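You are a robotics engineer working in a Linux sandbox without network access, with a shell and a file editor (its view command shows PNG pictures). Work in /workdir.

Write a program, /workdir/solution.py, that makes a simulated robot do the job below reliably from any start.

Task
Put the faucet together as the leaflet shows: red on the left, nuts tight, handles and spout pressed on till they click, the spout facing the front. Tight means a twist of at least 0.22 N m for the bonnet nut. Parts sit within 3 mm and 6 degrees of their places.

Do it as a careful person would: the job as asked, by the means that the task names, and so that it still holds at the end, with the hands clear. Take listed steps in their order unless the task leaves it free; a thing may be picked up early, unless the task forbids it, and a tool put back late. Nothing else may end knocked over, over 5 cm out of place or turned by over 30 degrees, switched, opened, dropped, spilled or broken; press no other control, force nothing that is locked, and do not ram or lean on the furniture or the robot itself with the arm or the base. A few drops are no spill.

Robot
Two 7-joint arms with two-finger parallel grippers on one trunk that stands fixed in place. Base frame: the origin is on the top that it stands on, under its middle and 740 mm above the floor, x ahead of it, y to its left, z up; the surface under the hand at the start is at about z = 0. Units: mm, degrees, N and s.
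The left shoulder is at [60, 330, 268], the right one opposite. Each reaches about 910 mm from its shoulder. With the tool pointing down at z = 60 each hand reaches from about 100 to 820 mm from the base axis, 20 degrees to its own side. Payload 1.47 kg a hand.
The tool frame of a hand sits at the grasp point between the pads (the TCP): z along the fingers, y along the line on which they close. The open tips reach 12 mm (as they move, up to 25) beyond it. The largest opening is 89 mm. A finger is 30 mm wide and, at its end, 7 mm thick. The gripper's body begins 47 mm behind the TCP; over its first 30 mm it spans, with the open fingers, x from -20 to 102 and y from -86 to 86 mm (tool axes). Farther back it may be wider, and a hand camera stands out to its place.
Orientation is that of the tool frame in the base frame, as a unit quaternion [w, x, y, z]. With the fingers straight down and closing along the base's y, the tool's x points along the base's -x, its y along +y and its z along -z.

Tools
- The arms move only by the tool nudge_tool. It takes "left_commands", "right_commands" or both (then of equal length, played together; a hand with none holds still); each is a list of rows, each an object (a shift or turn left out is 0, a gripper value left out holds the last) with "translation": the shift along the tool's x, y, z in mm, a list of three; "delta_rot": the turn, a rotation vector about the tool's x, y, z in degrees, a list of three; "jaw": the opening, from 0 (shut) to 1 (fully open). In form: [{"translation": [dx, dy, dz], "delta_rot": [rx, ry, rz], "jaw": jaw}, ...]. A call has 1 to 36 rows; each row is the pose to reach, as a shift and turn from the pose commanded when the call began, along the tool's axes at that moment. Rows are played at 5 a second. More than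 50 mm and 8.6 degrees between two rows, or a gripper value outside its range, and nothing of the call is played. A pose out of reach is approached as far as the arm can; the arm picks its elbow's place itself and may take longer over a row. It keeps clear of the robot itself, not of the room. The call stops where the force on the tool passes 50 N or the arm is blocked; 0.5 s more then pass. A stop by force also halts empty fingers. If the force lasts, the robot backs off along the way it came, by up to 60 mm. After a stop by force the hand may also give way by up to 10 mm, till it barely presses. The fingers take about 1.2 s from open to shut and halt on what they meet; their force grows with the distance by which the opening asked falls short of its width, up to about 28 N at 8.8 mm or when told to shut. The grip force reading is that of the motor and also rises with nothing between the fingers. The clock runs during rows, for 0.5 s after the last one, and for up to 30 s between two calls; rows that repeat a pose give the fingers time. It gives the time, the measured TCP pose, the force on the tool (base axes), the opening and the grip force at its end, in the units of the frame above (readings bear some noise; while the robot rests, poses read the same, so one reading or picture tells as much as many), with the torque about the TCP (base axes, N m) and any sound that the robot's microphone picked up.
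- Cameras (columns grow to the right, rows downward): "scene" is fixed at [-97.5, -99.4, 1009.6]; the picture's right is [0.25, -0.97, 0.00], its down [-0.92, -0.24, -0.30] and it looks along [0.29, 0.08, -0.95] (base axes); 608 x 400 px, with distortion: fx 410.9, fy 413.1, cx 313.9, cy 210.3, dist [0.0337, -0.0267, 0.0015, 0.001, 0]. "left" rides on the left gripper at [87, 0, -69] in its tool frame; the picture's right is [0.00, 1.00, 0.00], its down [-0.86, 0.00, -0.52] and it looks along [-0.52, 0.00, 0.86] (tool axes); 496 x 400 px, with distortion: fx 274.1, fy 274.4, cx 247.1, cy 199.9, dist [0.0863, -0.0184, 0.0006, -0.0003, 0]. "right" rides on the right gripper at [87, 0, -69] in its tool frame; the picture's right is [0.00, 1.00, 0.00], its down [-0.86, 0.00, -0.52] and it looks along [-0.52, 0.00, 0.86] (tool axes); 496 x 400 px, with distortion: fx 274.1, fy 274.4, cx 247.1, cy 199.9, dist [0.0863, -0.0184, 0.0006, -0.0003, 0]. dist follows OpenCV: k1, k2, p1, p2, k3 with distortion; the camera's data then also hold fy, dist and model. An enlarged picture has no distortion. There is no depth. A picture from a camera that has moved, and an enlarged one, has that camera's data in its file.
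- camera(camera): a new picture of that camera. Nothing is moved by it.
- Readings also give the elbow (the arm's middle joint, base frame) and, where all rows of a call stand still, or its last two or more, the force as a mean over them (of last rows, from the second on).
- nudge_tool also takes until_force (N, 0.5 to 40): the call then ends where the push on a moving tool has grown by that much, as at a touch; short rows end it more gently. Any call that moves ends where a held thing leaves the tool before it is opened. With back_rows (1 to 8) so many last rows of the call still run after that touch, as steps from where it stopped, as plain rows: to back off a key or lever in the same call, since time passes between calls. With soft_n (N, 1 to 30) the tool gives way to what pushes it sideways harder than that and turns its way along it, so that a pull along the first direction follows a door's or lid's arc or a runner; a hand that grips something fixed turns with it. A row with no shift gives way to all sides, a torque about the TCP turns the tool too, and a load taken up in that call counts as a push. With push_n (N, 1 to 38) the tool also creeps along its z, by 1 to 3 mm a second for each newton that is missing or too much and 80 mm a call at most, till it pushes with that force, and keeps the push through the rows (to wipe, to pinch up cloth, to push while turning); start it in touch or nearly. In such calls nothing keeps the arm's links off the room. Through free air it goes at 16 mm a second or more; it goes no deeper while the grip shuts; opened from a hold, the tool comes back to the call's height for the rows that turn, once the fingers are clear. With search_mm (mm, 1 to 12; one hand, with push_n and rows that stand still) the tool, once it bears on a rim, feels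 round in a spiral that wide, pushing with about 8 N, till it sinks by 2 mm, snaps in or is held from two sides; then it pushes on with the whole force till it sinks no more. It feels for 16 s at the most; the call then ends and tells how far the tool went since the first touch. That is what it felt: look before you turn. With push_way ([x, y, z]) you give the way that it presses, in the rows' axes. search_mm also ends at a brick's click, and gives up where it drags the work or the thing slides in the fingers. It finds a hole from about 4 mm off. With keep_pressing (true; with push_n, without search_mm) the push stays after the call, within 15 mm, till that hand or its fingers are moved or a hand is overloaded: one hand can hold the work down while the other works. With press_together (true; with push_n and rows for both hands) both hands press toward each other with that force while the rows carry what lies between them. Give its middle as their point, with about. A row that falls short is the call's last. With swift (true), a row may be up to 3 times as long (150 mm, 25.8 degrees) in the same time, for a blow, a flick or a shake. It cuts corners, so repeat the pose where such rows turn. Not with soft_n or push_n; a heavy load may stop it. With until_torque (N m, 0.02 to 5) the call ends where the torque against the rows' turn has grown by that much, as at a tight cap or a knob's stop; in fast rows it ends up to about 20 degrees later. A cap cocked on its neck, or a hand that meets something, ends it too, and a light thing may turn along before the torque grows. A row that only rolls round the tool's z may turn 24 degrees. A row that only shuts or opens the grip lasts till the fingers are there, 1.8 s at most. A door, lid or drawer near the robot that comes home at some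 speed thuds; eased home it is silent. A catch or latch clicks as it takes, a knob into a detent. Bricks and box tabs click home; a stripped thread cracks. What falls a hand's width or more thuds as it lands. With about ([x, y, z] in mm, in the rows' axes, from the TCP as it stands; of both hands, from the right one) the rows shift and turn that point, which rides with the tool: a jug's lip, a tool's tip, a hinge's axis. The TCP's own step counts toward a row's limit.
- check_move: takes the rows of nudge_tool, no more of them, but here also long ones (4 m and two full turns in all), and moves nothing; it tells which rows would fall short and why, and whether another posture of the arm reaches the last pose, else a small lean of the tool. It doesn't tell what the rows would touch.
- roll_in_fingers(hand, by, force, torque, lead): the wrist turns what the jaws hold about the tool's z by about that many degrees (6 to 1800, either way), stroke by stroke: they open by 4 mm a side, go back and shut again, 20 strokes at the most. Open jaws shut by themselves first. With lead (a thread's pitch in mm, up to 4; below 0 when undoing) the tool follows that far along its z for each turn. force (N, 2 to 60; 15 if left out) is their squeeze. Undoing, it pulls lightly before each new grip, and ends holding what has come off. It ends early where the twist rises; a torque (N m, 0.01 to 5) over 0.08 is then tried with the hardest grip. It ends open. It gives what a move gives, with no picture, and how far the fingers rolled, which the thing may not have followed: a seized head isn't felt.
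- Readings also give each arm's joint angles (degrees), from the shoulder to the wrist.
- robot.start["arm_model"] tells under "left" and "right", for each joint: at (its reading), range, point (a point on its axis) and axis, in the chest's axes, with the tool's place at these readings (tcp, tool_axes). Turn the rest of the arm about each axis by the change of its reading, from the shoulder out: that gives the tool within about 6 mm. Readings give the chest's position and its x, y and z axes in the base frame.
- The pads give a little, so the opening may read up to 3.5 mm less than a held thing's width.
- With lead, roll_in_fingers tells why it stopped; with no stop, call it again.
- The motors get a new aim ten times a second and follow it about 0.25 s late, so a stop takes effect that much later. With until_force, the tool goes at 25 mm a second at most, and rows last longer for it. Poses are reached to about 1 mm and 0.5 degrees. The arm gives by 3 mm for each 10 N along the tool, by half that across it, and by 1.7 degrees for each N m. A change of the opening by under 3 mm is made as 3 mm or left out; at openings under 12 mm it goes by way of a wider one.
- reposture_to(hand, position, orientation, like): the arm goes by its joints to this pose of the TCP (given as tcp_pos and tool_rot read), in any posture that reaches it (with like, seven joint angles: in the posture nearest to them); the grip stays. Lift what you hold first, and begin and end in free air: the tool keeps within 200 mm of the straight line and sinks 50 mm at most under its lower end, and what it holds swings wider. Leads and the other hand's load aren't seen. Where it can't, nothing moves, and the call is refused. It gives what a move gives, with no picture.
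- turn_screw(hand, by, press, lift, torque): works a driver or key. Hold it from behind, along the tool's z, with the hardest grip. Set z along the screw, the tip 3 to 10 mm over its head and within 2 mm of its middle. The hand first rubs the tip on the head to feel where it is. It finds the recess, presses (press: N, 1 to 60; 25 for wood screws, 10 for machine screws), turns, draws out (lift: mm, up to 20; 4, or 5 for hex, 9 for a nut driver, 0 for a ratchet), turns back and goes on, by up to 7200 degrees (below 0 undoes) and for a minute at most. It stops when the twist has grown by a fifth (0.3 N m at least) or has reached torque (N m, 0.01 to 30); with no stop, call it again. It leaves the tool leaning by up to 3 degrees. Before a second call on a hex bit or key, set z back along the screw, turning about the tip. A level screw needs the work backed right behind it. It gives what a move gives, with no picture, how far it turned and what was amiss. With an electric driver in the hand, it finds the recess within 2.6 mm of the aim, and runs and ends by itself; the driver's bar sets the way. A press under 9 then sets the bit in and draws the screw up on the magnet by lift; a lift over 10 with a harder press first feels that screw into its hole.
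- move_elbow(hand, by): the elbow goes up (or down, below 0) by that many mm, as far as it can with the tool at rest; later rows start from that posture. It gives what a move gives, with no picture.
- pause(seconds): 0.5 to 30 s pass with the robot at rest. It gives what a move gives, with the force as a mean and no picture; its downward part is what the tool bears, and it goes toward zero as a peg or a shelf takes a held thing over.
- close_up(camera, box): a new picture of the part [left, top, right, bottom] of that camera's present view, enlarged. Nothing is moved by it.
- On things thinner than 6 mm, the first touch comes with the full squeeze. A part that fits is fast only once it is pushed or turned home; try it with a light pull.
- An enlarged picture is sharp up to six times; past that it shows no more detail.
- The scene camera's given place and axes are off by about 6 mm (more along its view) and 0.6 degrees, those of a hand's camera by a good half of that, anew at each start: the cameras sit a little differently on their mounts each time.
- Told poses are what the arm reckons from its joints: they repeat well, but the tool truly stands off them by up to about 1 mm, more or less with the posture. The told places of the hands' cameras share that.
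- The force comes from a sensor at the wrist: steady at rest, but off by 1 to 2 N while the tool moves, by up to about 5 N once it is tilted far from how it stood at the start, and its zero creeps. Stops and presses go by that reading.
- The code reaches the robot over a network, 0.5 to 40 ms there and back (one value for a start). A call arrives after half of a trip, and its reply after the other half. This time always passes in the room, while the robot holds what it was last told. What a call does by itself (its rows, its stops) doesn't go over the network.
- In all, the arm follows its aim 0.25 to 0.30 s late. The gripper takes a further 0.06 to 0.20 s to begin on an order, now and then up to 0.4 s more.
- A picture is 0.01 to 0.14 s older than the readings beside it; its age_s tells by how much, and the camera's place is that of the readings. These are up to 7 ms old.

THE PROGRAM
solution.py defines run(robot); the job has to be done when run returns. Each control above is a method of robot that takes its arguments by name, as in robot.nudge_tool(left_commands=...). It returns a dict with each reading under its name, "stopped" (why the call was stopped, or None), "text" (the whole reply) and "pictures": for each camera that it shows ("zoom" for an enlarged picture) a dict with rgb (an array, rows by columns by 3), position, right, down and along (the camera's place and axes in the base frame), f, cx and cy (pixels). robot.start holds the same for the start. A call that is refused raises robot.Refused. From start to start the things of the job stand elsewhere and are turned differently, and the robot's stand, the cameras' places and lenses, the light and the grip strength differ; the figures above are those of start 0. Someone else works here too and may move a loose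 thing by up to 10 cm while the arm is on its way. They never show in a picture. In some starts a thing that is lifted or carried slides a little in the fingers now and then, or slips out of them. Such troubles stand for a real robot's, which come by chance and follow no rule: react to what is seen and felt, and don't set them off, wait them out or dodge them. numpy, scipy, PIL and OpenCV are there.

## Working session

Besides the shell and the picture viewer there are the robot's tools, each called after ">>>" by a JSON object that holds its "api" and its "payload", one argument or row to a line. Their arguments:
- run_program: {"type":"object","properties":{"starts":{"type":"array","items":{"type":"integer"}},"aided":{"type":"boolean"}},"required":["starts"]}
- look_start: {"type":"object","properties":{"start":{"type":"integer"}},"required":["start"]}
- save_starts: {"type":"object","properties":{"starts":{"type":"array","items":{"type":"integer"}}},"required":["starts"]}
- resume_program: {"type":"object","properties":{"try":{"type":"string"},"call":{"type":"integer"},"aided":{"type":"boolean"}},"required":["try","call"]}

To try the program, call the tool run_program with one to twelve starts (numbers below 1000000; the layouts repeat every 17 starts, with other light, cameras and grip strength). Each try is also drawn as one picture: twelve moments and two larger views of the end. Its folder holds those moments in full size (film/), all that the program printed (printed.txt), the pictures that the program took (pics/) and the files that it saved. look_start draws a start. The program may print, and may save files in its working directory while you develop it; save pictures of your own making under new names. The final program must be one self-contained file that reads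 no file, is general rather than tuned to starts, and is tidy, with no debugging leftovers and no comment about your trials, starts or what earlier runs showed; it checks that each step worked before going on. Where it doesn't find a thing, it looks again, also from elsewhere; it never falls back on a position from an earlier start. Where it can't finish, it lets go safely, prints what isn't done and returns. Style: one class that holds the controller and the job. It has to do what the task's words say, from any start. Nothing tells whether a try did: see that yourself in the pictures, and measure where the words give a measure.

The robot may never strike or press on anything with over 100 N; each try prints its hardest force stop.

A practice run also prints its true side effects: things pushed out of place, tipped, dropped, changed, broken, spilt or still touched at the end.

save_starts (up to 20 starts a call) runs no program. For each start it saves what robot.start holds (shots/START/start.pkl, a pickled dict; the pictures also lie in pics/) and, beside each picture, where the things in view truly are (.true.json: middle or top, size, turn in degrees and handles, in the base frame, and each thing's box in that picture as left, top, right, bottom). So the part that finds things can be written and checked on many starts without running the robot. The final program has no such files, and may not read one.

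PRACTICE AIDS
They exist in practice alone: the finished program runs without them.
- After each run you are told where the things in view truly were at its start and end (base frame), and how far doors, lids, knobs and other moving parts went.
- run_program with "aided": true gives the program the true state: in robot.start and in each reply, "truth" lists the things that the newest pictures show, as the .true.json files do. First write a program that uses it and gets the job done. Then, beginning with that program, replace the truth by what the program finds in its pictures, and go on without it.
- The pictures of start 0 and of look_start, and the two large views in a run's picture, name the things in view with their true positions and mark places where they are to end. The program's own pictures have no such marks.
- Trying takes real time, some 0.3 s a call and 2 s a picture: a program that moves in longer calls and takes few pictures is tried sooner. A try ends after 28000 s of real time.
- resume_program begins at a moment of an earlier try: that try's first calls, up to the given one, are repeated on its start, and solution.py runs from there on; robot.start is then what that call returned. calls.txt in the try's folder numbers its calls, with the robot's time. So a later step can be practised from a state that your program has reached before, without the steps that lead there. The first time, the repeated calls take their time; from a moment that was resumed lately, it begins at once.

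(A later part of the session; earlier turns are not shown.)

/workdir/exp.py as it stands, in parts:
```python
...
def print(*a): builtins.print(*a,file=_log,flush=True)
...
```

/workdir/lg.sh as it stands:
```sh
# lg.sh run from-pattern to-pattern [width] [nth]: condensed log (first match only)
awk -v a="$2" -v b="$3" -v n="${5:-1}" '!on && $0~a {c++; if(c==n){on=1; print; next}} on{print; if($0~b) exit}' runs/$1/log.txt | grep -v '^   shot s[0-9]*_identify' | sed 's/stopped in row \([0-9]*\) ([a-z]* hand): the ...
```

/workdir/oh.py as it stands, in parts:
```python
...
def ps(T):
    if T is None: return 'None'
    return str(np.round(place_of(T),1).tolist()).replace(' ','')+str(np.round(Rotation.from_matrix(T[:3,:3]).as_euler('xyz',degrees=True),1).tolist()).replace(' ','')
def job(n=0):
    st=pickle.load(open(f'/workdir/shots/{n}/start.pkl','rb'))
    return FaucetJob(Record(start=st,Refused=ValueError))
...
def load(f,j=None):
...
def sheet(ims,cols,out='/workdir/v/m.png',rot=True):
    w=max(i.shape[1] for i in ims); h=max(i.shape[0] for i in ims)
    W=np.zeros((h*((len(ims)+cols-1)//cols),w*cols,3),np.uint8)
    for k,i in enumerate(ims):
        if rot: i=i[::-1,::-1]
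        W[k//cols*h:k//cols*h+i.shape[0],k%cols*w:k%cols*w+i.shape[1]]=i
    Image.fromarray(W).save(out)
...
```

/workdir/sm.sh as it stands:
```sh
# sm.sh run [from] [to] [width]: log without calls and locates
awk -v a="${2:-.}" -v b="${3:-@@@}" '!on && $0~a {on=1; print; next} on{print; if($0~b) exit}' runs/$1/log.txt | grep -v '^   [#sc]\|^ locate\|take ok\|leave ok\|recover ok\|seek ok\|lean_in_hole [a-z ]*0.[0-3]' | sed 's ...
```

```bash
cd /workdir && cat src/d_find.py
```

```text
    # ------------------------------------------------------------ finding things

    @staticmethod
    def view_of(point, away, yaw, lean):
        """The tool pose from which the camera has a point well in its picture."""
        sight = CAMERA_IN_TOOL + away * carry(turn(y=-18), UP)
        return shift(*point) @ turn(z=yaw) @ turn(y=lean) @ DOWN @ shift(*-sight)

    def look_from(self, x, y, lean):
        """Takes the hand high over a place on its own side. Tells if it got there."""
        point = np.array([x, y * SIDE[self.hand], 0])
        view = self.view_of(point, 490, 180 + 0.4 * bearing(point - self.shoulder(self.hand)), lean)
        return self.gets_to(view, FULL_OPENING)

    def blobs(self, shot, mask, z, least, most):
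        """Places at a height of the patches over the bench whose area lies between two limits."""
        _, _, facts, middles = cv2.connectedComponentsWithStats(mask.astype(np.uint8))
        points = self.point_at(shot, middles[1:], z)
        areas = facts[1:, cv2.CC_STAT_AREA] * (self.project(shot, points)[1] / shot.f) ** 2
        return points[(areas > least) & (areas < most) & (abs(points[:, 0] - 350) < 380) & (abs(points[:, 1]) < 800)]

    def unexplained(self, shot, colour):
        """A colour's mask over the bench, less the robot and the pieces of known things that may show it."""
        mask = np.zeros(shot.rgb.shape[:2], np.float32)
        bench = cv2.findNonZero(cv2.erode(self.layer(shot, "mat"), np.ones((9, 9))))
        if bench is not None:
            mask = cv2.fillConvexPoly(mask, cv2.convexHull(bench), 1) * self.layer(shot, colour)
        pieces = [carry(shot.tool, box_skin(pose, half + 2, 20)) for pose, half in finger_boxes(shot.opening)]
        for thing in self.things():
            first = len(thing.shape.boxes) if colour in getattr(thing.shape, "sets_off", ()) else 0
            pieces += [carry(thing.pose, piece) for piece in thing.shape.pieces[first:]]
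        for piece in pieces:
            pixels, depth = self.project(shot, piece)
            if (depth > 25).sum() > 2:
                hull = cv2.convexHull(np.round(pixels[depth > 25]).astype(np.int32))
                cv2.polylines(cv2.fillConvexPoly(mask, hull, 0), [hull], True, 0, 5)
        mask = cv2.morphologyEx(mask, cv2.MORPH_OPEN, np.ones((3, 3)))
        _, labels, facts, _ = cv2.connectedComponentsWithStats(mask.astype(np.uint8))
        arms = (facts[:, cv2.CC_STAT_AREA] > (70 * shot.f / shot.pose[2, 3]) ** 2) & (colour == "white")
        return mask * ~arms[labels]

    def spots(self, shots, colour, heights, size, least):
        """Free places over the bench at which the shots show a patch of a colour, the plainest first."""
        points = grid(span(-30, 730, 4), span(-800, 800, 4), heights).reshape(401, -1, 3)
        votes, views = 0, 0
        for shot in shots:
            mask, pixels = self.unexplained(shot, colour), self.project(shot, points)[0]
            votes += self.sample(cv2.GaussianBlur(mask, (0, 0), size * shot.f / shot.pose[2, 3]), pixels)
            views += self.sample(np.ones_like(mask), pixels)
        votes = votes / np.maximum(views, min(len(shots), 3))
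        points, votes, found = points[votes > least], votes[votes > least], []
        for thing in self.things():
            votes[distance(thing.shape, thing.pose, points) < 4] = 0
        while votes.any():
            found.append(points[votes.argmax()])
            votes[norm((points - found[-1])[:, :2], axis=1) < 30] = 0
        return found

    def find_body(self):
        """Finds the faucet body by its red and blue dots."""
        for station in STATIONS:
            self.look_from(*station)
            shot = self.shoot()
            self.balance(shot)
            dots = product(*(self.blobs(shot, self.layer(shot, colour), at[2], 30, 250) for colour, at in DOTS.items()))
            poses = [shift(*red) @ turn(z=bearing(red - blue) - 90) @ inv(shift(*DOTS["red"]))
                     for red, blue in dots if abs(norm(red - blue) - 2 * HOT[1]) < 8]
            score, pose = self.search([shot], BODY, poses, square(3, 1), 1.0)
            if score > 0.5:
                self.balance(shot, pose)
                return pose
        raise RuntimeError("the faucet body is not in sight")

    def balance(self, shot, body=None):
        """Notes a camera's colour cast: roughly by the green mat, and well by the faucet body's grey slab."""
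        smooth = self.layer(shot, "smooth") + 1
        if body is None:
            greenness = smooth[..., 1] / (smooth.sum(2) + 40)
            colour, seen = MAT_GREEN, smooth[greenness > np.percentile(greenness, 60)]
        else:
            seen = self.sample(smooth, self.project(shot, carry(body, SLAB_RIM[None]))[0])[0]
            colour, seen = SLAB_GREY, seen[seen.sum(1) > np.median(seen.sum(1))]
        self.gains[shot.hand] = colour * np.median(seen[:, 1:2] / seen, 0)
        shot.layers.clear()

    def calibrate(self):
        """Fits the working hand's camera, and the body's place for that hand, to views from all round."""
        hand, rough, shots, pairs = self.hand, self.find_body(), [], []
        self.body.pose = rough
        ahead = 180 + bearing(place_of(rough) - self.shoulder(hand))
        for yaw, x, y, z in CALIBRATION_VIEWS:
            views = [shift(*place_of(rough)) @ turn(z=ahead) @ shift(z * np.tan(np.radians(lean)), 0, z + 1.5 * lean)
                     @ turn(y=lean) @ turn(z=yaw) @ shift(x, y) @ DOWN for lean in (0, 8, 16, 24)]
            if any(self.reaches(hand, view) and self.gets_to(view) for view in views):
                shots.append(self.shoot(carry(rough, BODY.edge_points), 14))
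                seen = self.search(shots[-1:], BODY, [rough], square(14, 1), 1.0)[1]
                seen = self.fit(shots[-1:], BODY, seen, np.array([5, 5, 8, 1, 1, 2]))
                pairs.append(self.match(shots[-1], BODY, seen, 0.5, ()))
        if len(shots) < 3:
            raise RuntimeError("the hand gets too few views of the faucet body")

        def body(x):
            self.lens[hand] = x[:7] * LENS_DOUBT
            return rough @ shift(x[7], x[8]) @ turn(z=x[9])

        x = np.zeros(10)
        for slack in (40.0, 2.0, 0.6):
            x = least_squares(lambda x: np.r_[self.misfit(shots, pairs, body(x), slack), x[:7]], x).x
            pairs = [self.match(shot, BODY, body(x), 0.5, ()) for shot in shots]
        if self.search(shots, BODY, [body(x)], grid(), 0.3)[0] < 0.6:
            raise RuntimeError("the views of the faucet body don't agree")
        self.body.pose = self.body_seen_by[hand] = body(x)

    def note_bench(self, shot):
        """Widens the bench's bounds to the mat that a shot shows."""
        points = grid(span(-200, 1000, 10), span(-1000, 1000, 10)).reshape(201, -1, 3)
        mat = self.sample(self.layer(shot, "mat"), self.project(shot, points)[0])
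        points = np.vstack([points[cv2.morphologyEx(mat, cv2.MORPH_OPEN, np.ones((7, 7))) > 0.9], self.bench])
        self.bench = np.array([points.min(0), points.max(0)])

    def find_leaflet(self):
        """The leaflet stands behind the faucet body, and a wall behind the bench: the arms keep clear of both."""
        x, y, _ = place_of(self.body.pose)
        for asides in ((-120, 120), (-20, 240), (20, -240)):
            shots = []
            for aside in asides:
                self.look_from(x + 170, y * SIDE[self.hand] + aside, 36)
                shots.append(self.shoot())
                self.note_bench(shots[-1])
            self.wall.pose = shift(self.bench[1, 0])
            poses = [shift(x + 200, y) @ turn(z=yaw) for yaw in range(-24, 25, 4)]
            pose = self.search(shots, LEAFLET, poses, grid(span(-130, 200, 8), span(-350, 350, 20)), 1.0)[1]
            poses = [pose @ turn(z=yaw) for yaw in range(-4, 5)]
            score, pose = self.search(shots, LEAFLET, poses, grid(span(-12, 12, 2), span(-30, 30, 3)), 1.0)
            if score > 0.4:
                self.leaflet.pose = pose
                return
        raise RuntimeError("the leaflet is not in sight")

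    def find_block(self, shot):
        wood = cv2.morphologyEx(self.layer(shot, "wood"), cv2.MORPH_OPEN, np.ones((5, 5)))
        for x, y, _ in self.blobs(shot, cv2.morphologyEx(wood, cv2.MORPH_CLOSE, np.ones((25, 25))), 28, 14000, 40000):
            poses = [shift(x, y) @ turn(z=yaw) for yaw in range(0, 360, 3)]
            pose = self.fit([shot], BLOCK, self.search([shot], BLOCK, poses, square(30, 3), 3.0)[1], STANDING)
            score, pose = self.search([shot], BLOCK, [pose, pose @ turn(z=180)], grid(), 1.0)
            if score > 0.65:
                self.note_block(pose)

    def in_block(self, part):
        return (part.stand is not None and self.block.pose is not None and part.pose is not None
                and upright(part.pose) and part.pose[2, 3] < 20)

    def note_block(self, pose):
        """What stands in the block goes along with it."""
        for part in filter(self.in_block, self.parts):
            part.pose = pose @ inv(self.block.pose) @ part.pose
        self.block.pose = pose

    def missing(self):
        return [part for part in self.parts if part.pose is None]

    def locate(self, shots, part, pose, reach=0.0, doubt=STANDING):
        """Searches round a pose for a part and fits it there: (likeness, pose)."""
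        screens = self.screens(part)
        yaws = {0: [0], 90: range(-45, 45, 9), 360: range(-8, 9, 4)}[part.shape.period] if reach else [0]
        options = {"screens": screens, "open_hole": upright(pose) and pose[2, 3] < 10}
        poses = [shift(*place_of(pose)) @ turn(z=yaw) @ shift(*-place_of(pose)) @ pose for yaw in yaws]
        pose = self.search(shots, part.shape, poses, square(reach, 1.5), 1.0, **options)[1]
        doubt = doubt * (1, 1, 1, 1, 1, bool(part.shape.period) or not upright(pose))
        pose = self.fit(shots, part.shape, pose, doubt, screens=screens)
        return self.search(shots, part.shape, [pose], grid(), 0.5, **options)

    def is_free(self, part, pose):
        """Whether a part could be at this pose without lying inside something else."""
        cones = part.shape.cones
        cores = carry(pose, cones[:, :3] + cones[:, 3:6] * cones[:, 6:7] / 2)
        return self.clearance(cores, self.things(but=[part]), 0) > -2

    def identify(self, spot):
        """Takes a close look at a spot and notes the missing part that stands there."""
        shot = self.shoot(spot, 55)
        kinds = {id(part.shape): part for part in sorted(self.parts[-3::-1], key=lambda part: part.pose is None)}
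        score, pose, part = max((self.locate([shot], part, shift(*spot[:2]), 24) + (part,) for part in kinds.values()),
                                key=lambda found: found[0])
        if score > 0.66 and part.pose is None and self.is_free(part, pose):
            part.pose = pose

    def lean_in_hole(self, shots, part, pose):
        """Fits a part that leans in a hole, given its upright pose there: (likeness, pose)."""
        hole, screens = pose @ shift(z=11), self.screens(part)
        yaws = grid(zs=span(-12, 12, 1.5) if part.shape.period else (0,))
        most = 3 if part.shape.period else 6
        for leans, blur in ((square(most, 1.2), 1.2), (yaws, 1.0), (square(0.8, 0.4), 0.5)):
            poses = [about(hole, turn(*lean)) @ pose for lean in leans]
            pose = self.search(shots, part.shape, poses, square(0.5, 0.5), blur, screens=screens)[1]
        pose = self.fit(shots, part.shape, pose, LEANING, hole, screens, (1.0, 0.5))
        return self.search(shots, part.shape, [pose], grid(), 0.5, screens=screens)

    def find_in_block(self, part, shot):
        pose = self.block.pose @ part.stand
        if self.frames(shot, carry(pose, part.shape.skin)):
            score, pose = self.lean_in_hole([self.shoot(carry(pose, part.shape.skin), 15)], part, pose)
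            part.pose = pose if score > (0.45 if part is self.spout else 0.62) else None

    def frames(self, shot, points):
        """Whether all these points lie inside a shot."""
        pixels = self.project(shot, points)[0]
        return (pixels > 0).all() and (pixels < shot.rgb.shape[1::-1]).all()

    def glance(self):
        """A wide shot. It forgets loose things that have left their places, and notes those that stand in it."""
        shot = self.shoot()
        self.note_bench(shot)
        for thing in [self.block] + [part for part in self.parts if not part.placed]:
            if thing.pose is not None:
                pixels = self.project(shot, carry(thing.pose, thing.shape.skin[None]))[0]
                if self.sample(self.layer(shot, "mat"), pixels).mean() > 0.93:
                    thing.pose = None
        if self.missing():
            self.find_block(shot)
        for part in (self.spout, self.rod):
            if part.pose is None and self.block.pose is not None:
                self.find_in_block(part, shot)
        for spot in self.spots([shot], "odd", [20], 8, 0.3)[:14]:
            if any(part.pose is None for part in self.parts[:-2]) and self.frames(shot, spot + square(25, 50)):
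                self.identify(spot)
        return shot

    def views(self, hand, point, away, side):
        """Tool poses for a slanting view of a point from about this side, well away from the other arm."""
        back = 180 + bearing(point - self.shoulder(hand))
        for around, slant in ((side, 28), (side - 35, 28), (side + 35, 28), (side, 12), (side / 3, 42),
                              (side / 3 + 180, 20), (side / 4 + 90, 40), (side / 4 - 90, 40)):
            tip = about(shift(*point) @ turn(z=back + around), turn(y=slant))
            if self.clearance(carry(tip, point + grid(zs=span(100, away, 20))), [self.stands, self.leaflet]) < 15:
                continue
            poses = {yaw: tip @ self.view_of(point, away, back + yaw, 18) for yaw in range(-120, 121, 30)}
            for _, pose in sorted(poses.items(), key=lambda each: lean_of(each[1]) + 0.2 * abs(each[0])):
                if (self.from_other_arm(hand, place_of(pose)) > 300 and self.room(pose, FULL_OPENING, self.things()) > 25
                        and self.reaches(hand, pose)):
                    yield pose

    def circle_round(self, point, away, sides=(-120, 0, 120)):
        """Takes a hand to views of a point from several sides, and yields at each."""
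        def choice(hand):
            return sum(len(list(islice(self.views(hand, point, away, side), 6))) for side in sides), hand == self.hand

        self.use(max(HANDS, key=choice))
        for side in sides:
            if any(self.gets_to(view, FULL_OPENING) for view in islice(self.views(self.hand, point, away, side), 0, 24, 2)):
                yield

    def fallen_pose(self, shots, part, spot):
        """The likeliest pose of a fallen part whose key piece is near a spot: (likeness, pose)."""
        shape, core, screens = part.shape, getattr(part.shape, "stem", part.shape), self.screens(part)
        reach = 15 if shape.radius < 45 else 9
        offsets = grid(span(-reach, reach, 3), span(-reach, reach, 3), span(0, 24, 3))
        found = []
        for poses in (poses for tilt in shape.rests for poses in lying_poses(shape, tilt)):
            z = max(spot[2] - 18, -carry(poses[0], core.skin)[:, 2].min())
            found.append(self.search(shots, core, shift(spot[0], spot[1], z) @ poses, offsets, 1.5))
        best = (0.0, None)
        for _, pose in sorted(found, key=lambda each: -each[0])[:3]:
            if core is not shape:
                pose = self.polish(shots, core, pose, screens)
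                rolls = [pose @ turn(z=roll) for roll in range(0, 360, 3)]
                rolls = [roll for roll in rolls if (roll @ NOZZLE)[2, 3] > -5]
                pose = self.search(shots, shape, rolls or [pose], grid(*[span(-3, 3, 1.5)] * 3), 1.5)[1]
            score, pose = self.locate(shots, part, self.polish(shots, shape, pose, screens), doubt=FALLEN)
            skin = carry(pose, shape.skin)
            afloat = self.clearance(skin, screens, skin[:, 2].min())
            if afloat < 4 and self.is_free(part, pose):
                best = max(best, (score, pose), key=lambda each: each[0])
        return best

    def examine(self, part, spot):
        """Looks at a spot from three sides, and notes the part if it rests there in any way."""
        size = part.shape.radius * (1 if part.shape.radius < 45 else 1.5) + 20
        shots = [self.shoot(spot, size) for _ in self.circle_round(spot, 330)]
        score, pose = self.fallen_pose(shots, part, spot) if len(shots) > 1 else (0, None)
        part.pose = pose if score > 0.45 else None

    def find_fallen(self, part, shots):
        """Examines the places where the wide shots hint at a missing part. Chrome shines white on the block."""
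        key, size = part.shape.key[0], 7 if part.shape.radius < 45 else 3
        for colour in [key] + ["white"] * (key == "odd"):
            for spot in self.spots(shots, colour, span(8, 72, 8), size, 0.25)[:3] if part.pose is None else ():
                if part.pose is None:
                    self.examine(part, spot)

    def likely_spots(self, shots, part, places):
        """Where its key piece would be if a part rested at one of these places, the likeliest in the shots first."""
        shape, core, screens = part.shape, getattr(part.shape, "stem", part.shape), self.screens(part)
        middle, low, high = places.mean(0), places.min(0) - 2 * core.radius, places.max(0) + 2 * core.radius
        xs, ys, zs = np.arange(low[0], high[0], 2), np.arange(low[1], high[1], 2), np.arange(1, 104, 2)
        solid = np.any([distance(thing.shape, thing.pose, grid(xs, ys, zs)) < 0 for thing in screens], 0)
        floor = 2 * solid.reshape(len(ys), len(xs), -1).cumprod(2).sum(2).astype(np.float32)
        tilts = list(shape.rests) + [tilt for tilt in range(0, 181, 30) if min(abs(np.subtract(shape.rests, tilt))) > 12]
        found, spots = [], []
        for pose in (pose for tilt in tilts for poses in lying_poses(shape, tilt)[::2] for pose in poses):
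            skin = carry(pose, core.skin)
            heights = (self.sample(floor, ((places - low)[:, None] + skin)[..., :2] / 2) - skin[:, 2]).max(1)
            offsets = (np.c_[places[:, :2], heights] - middle)[heights + skin[:, 2].min() < 2 * middle[2]]
            if len(offsets):
                found.append(self.search(shots, core, [shift(*middle) @ pose], offsets, 1.5))
        for _, pose in sorted(found, key=lambda each: -each[0]):
            spot = carry(pose, shape.key[1] * UP)
            if all(norm(spot - other) > 15 for other in spots):
                spots.append(spot)
        return spots

    def find_on_things(self, part):
        """Looks for a part where its colours don't give it away: on the faucet body, the block and the leaflet's foot."""
        tops = [carry(thing.pose, top) for thing in self.things() for top in getattr(thing.shape, "tops", ())]
        for places in sorted(tops, key=lambda places: norm(places - part.near, axis=1).min()):
            if part.pose is None:
                shots = [self.shoot(places, 25) for _ in self.circle_round(places.mean(0), 330)]
                for spot in self.likely_spots(shots, part, places)[:2] if shots else ():
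                    if part.pose is None:
                        self.examine(part, spot)

    def look_round(self):
        """Glances over the working hand's side of the bench for as long as parts are missing."""
        return [self.glance() for station in STATIONS if self.missing() and self.look_from(*station)]

    def seek(self, part):
        """Finds a part again: round the place where it was, on its seat, then all over the bench."""
        part.pose = None
        shots = [self.glance() for _ in self.circle_round(part.near * (1, 1, 0), 420)]
        if part.pose is not None and part.stand is None:
            self.examine(part, carry(part.pose, part.shape.key[1] * UP))
        home = self.body.pose @ part.seat
        if part.pose is None and norm((part.near - place_of(home))[:2]) < 80:
            self.measure(part, home, (-150, 40, 150))
        self.find_fallen(part, shots)
        for hand in sorted(HANDS, key=lambda hand: hand != self.hand):
            if part.pose is None:
                self.use(hand)
                self.find_fallen(part, self.look_round())
        self.find_on_things(part)
        if part.pose is None:
            raise RuntimeError("it is not in sight")

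    def survey(self, _):
        """Calibrates both cameras at the faucet body and looks over the bench."""
        for self.hand in HANDS if self.hand is None else ():
            self.lift(360 - self.tool()[2, 3], 40)
        shots = []
        for hand in HANDS:
            self.use(hand)
            if hand not in self.body_seen_by:
                self.calibrate()
            if self.leaflet.pose is None:
                self.find_leaflet()
            shots += self.look_round()
        for part in self.missing():
            self.find_fallen(part, shots)
```

```bash
cd /workdir && sh sm.sh 028_start59 . @@@ 200 | head -80; cat x1.py; ls runs/028_start59 | head -20
```

```text
 fallen_pose cold handle [342.73 -86.08  69.33] 0.00 None (22.4s)
 fallen_pose cold handle [370.78   1.9  104.  ] 0.00 None (23.1s)
 fallen_pose cold handle [ 585.55 -133.16   10.1 ] 0.70 [586.5,-133.7,33.2][179.1,0.3,-125.7] (22.4s)
 choose none (0.4s)
 choose none (1.0s)
 choose none (0.4s)
 choose none (16.0s)
 !stand_up: the hand met something on its way down
 choose none (0.4s)
 choose none (1.0s)
 choose none (0.4s)
 choose none (16.3s)
 !stand_up: a move ended early: ROW9 the held thing left the tool
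 choose none (0.4s)
 choose none (1.0s)
 choose none (0.4s)
 choose none (15.9s)
 !stand_up: a move ended early: ROW12 the force on the tool passed its limit at 50 N (the readings are from after the stop)
 choose none (0.4s)
 choose none (1.0s)
 choose none (0.4s)
 choose none (15.9s)
 !stand_up: a move ended early: ROW15 the force on the tool passed its limit at 50 N (the readings are from after the stop)
 choose none (0.4s)
 choose none (1.0s)
 choose none (0.4s)
 choose none (16.5s)
 !stand_up: a move ended early: ROW15 the force on the tool passed its limit at 58 N (the readings are from after the stop)
 choose none (0.4s)
 choose none (1.0s)
 choose none (0.4s)
 choose none (16.3s)
 !stand_up: the hand met something on its way down
 choose none (0.4s)
 choose none (1.0s)
 choose none (0.4s)
 choose none (16.5s)
 !stand_up: the hand met something on its way down
 choose none (0.4s)
 choose none (1.1s)
 choose none (0.4s)
 choose none (16.4s)
 !stand_up: the hand met something on its way down
def run(robot):
    j=resume(robot,'runs/027_start59/s160',8,None)
    j.leaflet.pose=shift(570.2,58.6)@turn(z=1)@shift(-96)
    j.gains={'left':np.array([.97,1,1.02]),'right':np.array([.955,1,1.065])}
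    part=j.parts[8]; part.near=np.array([505,-210,100.])
    print(j.attempt(j.make_ready,part),ps(part.pose))
calls.txt
film
film.png
log.txt
pics
printed.txt
s001_glance.pkl
s001_glance.png
s002_identify.pkl
s002_identify.png
s003_glance.pkl
s003_glance.png
s004_identify.pkl
s004_identify.png
s005_identify.pkl
s005_identify.png
s006_identify.pkl
s006_identify.png
s007_glance.pkl
s007_glance.png
```

```bash
cd /workdir && sh lg.sh 028_start59 'choose none .16.0' 'passed its limit at 58' 230 | head -60
```

```text
 choose none
   #170 1482.3 r nudge12  [624.9,-162.2,82.7][-40.5,32.8,-132.2] F[-1.2,-0.6,4.5] o88.8 g0.6  
   #171 1483.3 r move_0 {'by': 150} [625.2,-161.8,82.0][-40.2,32.7,-132.2] F[-0.6,-0.9,1.3] o88.8 g0.2  ['right hand out of reach,approached as far as the arm can: row 1']
   #172 1485.4 r nudge1  [625.3,-160.9,85.8][-40.2,33.2,-132.3] F[-0.8,0.3,6.1] o6.7 g28.0  
   #173 1486.5 r nudge15 {'until_force': 6} [625.4,-160.5,85.8][-40.0,33.3,-132.0] F[1.2,2.3,3.0] o6.5 g28.2 STOP3
   #174 1487.4 r nudge2  [625.4,-160.5,85.8][-40.1,33.4,-131.9] F[-0.8,1.0,7.0] o6.5 g27.7  
 !stand_up: the hand met something on its way down
   #176 1490.2 r nudge11  [625.7,-161.2,142.8][-39.9,32.7,-132.1] F[0.7,0.2,-1.7] o3.6 g25.7  
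 recover ok
 choose none
 choose none
 choose none
 choose none
   #180 1522.5 r nudge16  [625.6,-161.5,290.9][-40.2,32.8,-132.2] F[0.8,-0.1,0.3] o0.0 g22.9 stopped in row 9 (right hand): the held thing left the tool; the commanded pose is now the ['heard: thud']
 !stand_up: a move ended early: stopped in row 9 (right hand): the held thing left the tool; the commanded pose is now the measured one
   #182 1523.5 r nudge2  [625.6,-161.5,291.3][-40.1,32.8,-132.2] F[1.0,-0.1,0.8] o0.0 g23.2  
 recover ok
 choose none
 choose none
 choose none
 choose none
   #186 1556.3 r nudge12  [626.4,-161.7,125.1][-39.3,33.1,-131.8] F[0.5,-0.2,0.6] o0.0 g22.8 stopped in row 12 (right hand): the force on the tool passed its limit at 50 N (the readin ['stops so far: 1,the hardest at 50 N']
 !stand_up: a move ended early: stopped in row 12 (right hand): the force on the tool passed its limit at 50 N (the readings are from after the stop); the commanded pose is now the measured one
   #188 1559.0 r nudge11  [627.0,-161.7,185.7][-39.3,33.1,-131.8] F[0.5,0.1,0.8] o0.0 g22.7  ['stops so far: 1,the hardest at 50 N']
 recover ok
 choose none
 choose none
 choose none
 choose none
   #192 1592.5 r nudge15  [626.9,-161.3,115.1][-40.5,33.1,-132.6] F[0.7,-0.2,0.8] o0.0 g22.6 stopped in row 15 (right hand): the force on the tool passed its limit at 50 N (the readin ['stops so far: 2,the hardest at 50 N']
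 !stand_up: a move ended early: stopped in row 15 (right hand): the force on the tool passed its limit at 50 N (the readings are from after the stop); the commanded pose is now the measured one
   #194 1595.2 r nudge11  [626.2,-161.4,175.7][-40.5,33.1,-132.6] F[0.7,0.2,0.7] o0.0 g23.3  ['stops so far: 2,the hardest at 50 N']
 recover ok
 choose none
 choose none
 choose none
 choose none
   #198 1628.8 r nudge15  [626.4,-162.9,99.1][-39.4,33.2,-132.3] F[0.4,-0.4,1.3] o0.0 g22.9 stopped in row 15 (right hand): the force on the tool passed its limit at 58 N (the readin ['stops so far: 3,the hardest at 58 N']
```

View /workdir/runs/028_start59/film.png

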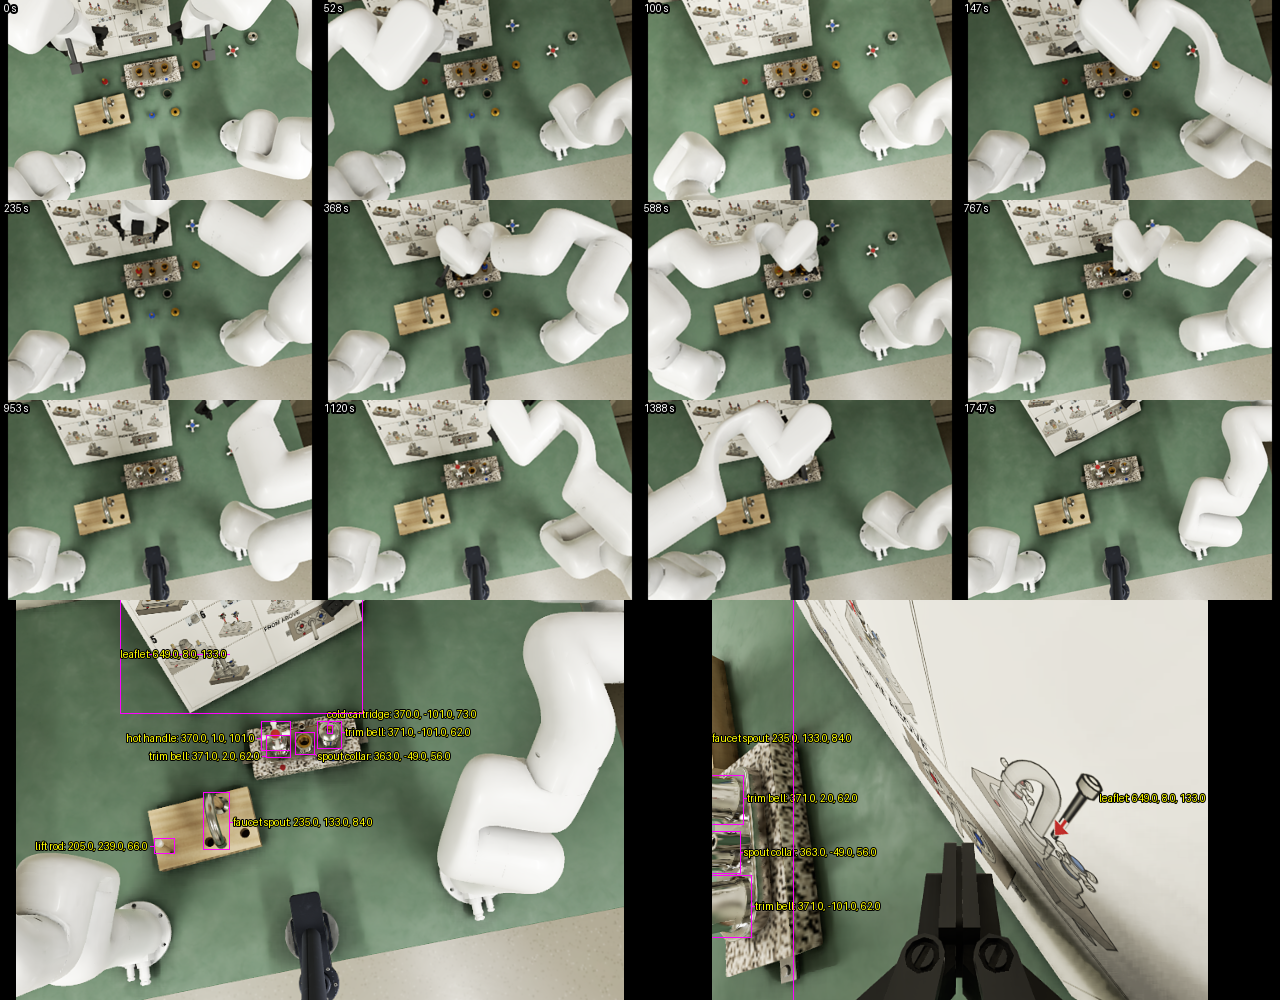

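```bash
cd /workdir && ls runs/028_start59/film runs/028_start59/*.png | tr '\n' ' '; cat oh.py; cat mont.py; grep -n "shot s" runs/028_start59/log.txt | tail -12 | cut -c1-200
```

```text
runs/028_start59/film.png runs/028_start59/s001_glance.png runs/028_start59/s002_identify.png runs/028_start59/s003_glance.png runs/028_start59/s004_identify.png runs/028_start59/s005_identify.png runs/028_start59/s006_identify.png runs/028_start59/s007_glance.png runs/028_start59/s008_identify.png runs/028_start59/s009_identify.png runs/028_start59/s010_identify.png runs/028_start59/s011_identify.png runs/028_start59/s012_identify.png runs/028_start59/s013_identify.png runs/028_start59/s014_identify.png runs/028_start59/s015_glance.png runs/028_start59/s016_identify.png runs/028_start59/s017_identify.png runs/028_start59/s018_identify.png runs/028_start59/s019_identify.png runs/028_start59/s020_identify.png runs/028_start59/s021_identify.png runs/028_start59/s022_identify.png runs/028_start59/s023_identify.png runs/028_start59/s024_identify.png runs/028_start59/s025_identify.png runs/028_start59/s026_glance.png runs/028_start59/s027_identify.png runs/028_start59/s028_identify.png runs/028_start59/s029_identify.png runs/028_start59/s030_identify.png runs/028_start59/s031_identify.png runs/028_start59/s032_identify.png runs/028_start59/s033_identify.png runs/028_start59/s034_glance.png runs/028_start59/s035_glance.png runs/028_start59/s036_glance.png runs/028_start59/s037_identify.png runs/028_start59/s038_identify.png runs/028_start59/s039_identify.png runs/028_start59/s040_identify.png runs/028_start59/s041_identify.png runs/028_start59/s042_identify.png runs/028_start59/s043_identify.png runs/028_start59/s044_identify.png runs/028_start59/s045_identify.png runs/028_start59/s046_glance.png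 runs/028_start59/s047_glance.png runs/028_start59/s048_identify.png runs/028_start59/s049_identify.png runs/028_start59/s050_identify.png runs/028_start59/s051_identify.png runs/028_start59/s052_identify.png runs/028_start59/s053_identify.png runs/028_start59/s054_identify.png runs/028_start59/s055_identify.png runs/028_start59/s056_identify.png runs/028_start59/s057_glance.png runs/028_start59/s058_identify.png runs/028_start59/s059_identify.png runs/028_start59/s060_identify.png runs/028_start59/s061_identify.png runs/028_start59/s062_identify.png runs/028_start59/s063_glance.png runs/028_start59/s064_identify.png runs/028_start59/s065_identify.png runs/028_start59/s066_identify.png runs/028_start59/s067_identify.png runs/028_start59/s068_identify.png runs/028_start59/s069_glance.png runs/028_start59/s070_glance.png runs/028_start59/s071_identify.png runs/028_start59/s072_identify.png runs/028_start59/s073_identify.png runs/028_start59/s074_identify.png runs/028_start59/s075_identify.png runs/028_start59/s076_glance.png runs/028_start59/s077_identify.png runs/028_start59/s078_identify.png runs/028_start59/s079_find_on_things_cold_handle.png runs/028_start59/s080_find_on_things_cold_handle.png runs/028_start59/s081_find_on_things_cold_handle.png runs/028_start59/s082_examine_cold_handle.png runs/028_start59/s083_examine_cold_handle.png runs/028_start59/s084_examine_cold_handle.png runs/028_start59/s085_examine_cold_handle.png runs/028_start59/s086_examine_cold_handle.png runs/028_start59/s087_examine_cold_handle.png runs/028_start59/s088_find_on_things_cold_handle.png runs/028_start59/s089_find_on_things_cold_handle.png runs/028_start59/s090_find_on_things_cold_handle.png runs/028_start59/s091_examine_cold_handle.png runs/028_start59/s092_examine_cold_handle.png runs/028_start59/s093_examine_cold_handle.png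  runs/028_start59/film: 00_0s.png 01_52s.png 02_100s.png 03_147s.png 04_235s.png 05_368s.png 06_588s.png 07_767s.png 08_953s.png 09_1120s.png 10_1388s.png 11_1747s.png # offline harness
import sys,glob,pickle,time,os
import numpy as np, cv2
from PIL import Image
exec(''.join(open(f).read() for f in sorted(glob.glob('/workdir/src/*.py'))))
np.set_printoptions(precision=2,suppress=True,linewidth=200)
def ps(T):
    if T is None: return 'None'
    return str(np.round(place_of(T),1).tolist()).replace(' ','')+str(np.round(Rotation.from_matrix(T[:3,:3]).as_euler('xyz',degrees=True),1).tolist()).replace(' ','')
def job(n=0):
    st=pickle.load(open(f'/workdir/shots/{n}/start.pkl','rb'))
    return FaucetJob(Record(start=st,Refused=ValueError))
_G={}
def gains_of(d):
    if d not in _G:
        j=job(0)
        for f in sorted(glob.glob(d+'/*find_body.pkl')):
            k=int(f.split('/s')[-1][:3]); s=load(f); s2=load(d+f'/s{k+1:03d}')
            if s2.world['faucet body'] is not None: j.balance(s,s2.world['faucet body'])
        _G[d]=j.gains
    return _G[d]
def load(f,j=None):
    f=f.rsplit('.',1)[0] if f.endswith(('.png','.pkl')) else f
    if not os.path.exists(f+'.pkl'): f=glob.glob(f+'*.pkl')[0][:-4]
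    s=Record(**pickle.load(open(f+'.pkl','rb'))); s.rgb=np.array(Image.open(f+'.png').convert('RGB')); s.layers={}; s.name=f
    if j:
        j.gains=dict(getattr(s,'gains',None) or gains_of(os.path.dirname(f))); j.lens=s.lens; j.hand=s.hand
        for t in [j.body,j.leaflet,j.block]+j.parts: t.pose=s.world.get(t.name,s.world.get('collar'))
        if j.body.pose is not None:
            j.bench=getattr(s,'bench',place_of(j.body.pose)+[[-420,-640,0],[410,640,0]]); j.wall.pose=shift(j.bench[1,0])
        j.held=s.held and Record(part=part_of(j,s.held[0]),pose=s.held[1])
    return s
def part_of(j,name): return next(p for p in j.parts if name in p.name)
def draw(j,s,items,k=2,screens=()):
    im=cv2.resize(s.rgb,None,fx=k,fy=k,interpolation=cv2.INTER_CUBIC)
    for shape,pose in items:
        if pose is None: continue
        p,_=j.outline(s,shape,pose,screens)
        for q in j.project(s,carry(pose,p))[0]: cv2.circle(im,tuple(np.clip(np.round((q+.5)*k-.5),-9,9999).astype(int).tolist()),1,(255,0,255),-1)
        for c,p in shape.marks.items():
            p=p[j.in_sight(s,shape,pose,p,screens)]
            if shape in (LEAFLET,BLOCK) if False else (shape is LEAFLET or shape is BLOCK):
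              for q in j.project(s,carry(pose,p))[0]: cv2.circle(im,tuple(np.clip(np.round((q+.5)*k-.5),-9,9999).astype(int).tolist()),1,(0,255,255),-1)
    return im
def sheet(ims,cols,out='/workdir/v/m.png',rot=True):
    w=max(i.shape[1] for i in ims); h=max(i.shape[0] for i in ims)
    W=np.zeros((h*((len(ims)+cols-1)//cols),w*cols,3),np.uint8)
    for k,i in enumerate(ims):
        if rot: i=i[::-1,::-1]
        W[k//cols*h:k//cols*h+i.shape[0],k%cols*w:k%cols*w+i.shape[1]]=i
    Image.fromarray(W).save(out)
def P(p,e):
    T=shift(*p); T[:3,:3]=Rotation.from_euler('xyz',e,degrees=True).as_matrix(); return T
import sys
from PIL import Image, ImageDraw
# mont.py out cols [rot] [scale=..] files
out=sys.argv[1]; cols=int(sys.argv[2]); fs=sys.argv[3:]
rot=False; sc=1
while fs[0]=='rot' or fs[0].startswith('scale='):
    if fs[0]=='rot': rot=True
    else: sc=float(fs[0][6:])
    fs=fs[1:]
ims=[Image.open(f).convert('RGB') for f in fs]
if rot: ims=[i.rotate(180) for i in ims]
if sc!=1: ims=[i.resize((int(i.width*sc),int(i.height*sc)),Image.LANCZOS) for i in ims]
w=max(i.width for i in ims); h=max(i.height for i in ims)
W=Image.new('RGB',(w*cols,h*((len(ims)+cols-1)//cols)))
for k,(i,f) in enumerate(zip(ims,fs)):
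    W.paste(i,((k%cols)*w,(k//cols)*h)); ImageDraw.Draw(W).text(((k%cols)*w+3,(k//cols)*h+3),'/'.join(f.split('/')[-2:]),fill=(255,0,255))
W.save(out)
112:   shot s082_examine_cold_handle
114:   shot s083_examine_cold_handle
116:   shot s084_examine_cold_handle
122:   shot s085_examine_cold_handle
124:   shot s086_examine_cold_handle
126:   shot s087_examine_cold_handle
134:   shot s088_find_on_things_cold_handle
136:   shot s089_find_on_things_cold_handle
138:   shot s090_find_on_things_cold_handle
140:   shot s091_examine_cold_handle
143:   shot s092_examine_cold_handle
146:   shot s093_examine_cold_handle
```

```bash
cd /workdir && cat > t15.py <<'E'
from oh import *
j=job(8)
ims=[]
for k in (88,89,90,91,92,93):
    s=load(f'runs/028_start59/s{k:03d}',j)
    print(k,s.hand,ps(s.tool),s.rgb.shape, ps(j.leaflet.pose))
    ims.append(s.rgb)
sheet(ims,3,rot=False)
E
python3 t15.py
```

```text
88 right [542.1,-226.4,221.5][-160.4,17.2,-68.5] (394, 496, 3) [474.2,56.9,0.0][0.0,0.0,1.0]
89 right [601.5,-235.3,220.9][-160.2,16.9,-38.6] (394, 496, 3) [474.2,56.9,0.0][0.0,0.0,1.0]
90 right [560.1,-220.7,226.5][-154.9,-5.0,-13.4] (394, 496, 3) [474.2,56.9,0.0][0.0,0.0,1.0]
91 right [537.1,-238.6,226.0][-160.4,17.1,-69.4] (394, 496, 3) [474.2,56.9,0.0][0.0,0.0,1.0]
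92 right [529.7,-169.8,245.8][-168.6,7.6,-100.8] (394, 496, 3) [474.2,56.9,0.0][0.0,0.0,1.0]
93 right [632.8,-251.4,220.3][-151.0,-15.8,42.0] (394, 496, 3) [474.2,56.9,0.0][0.0,0.0,1.0]
```

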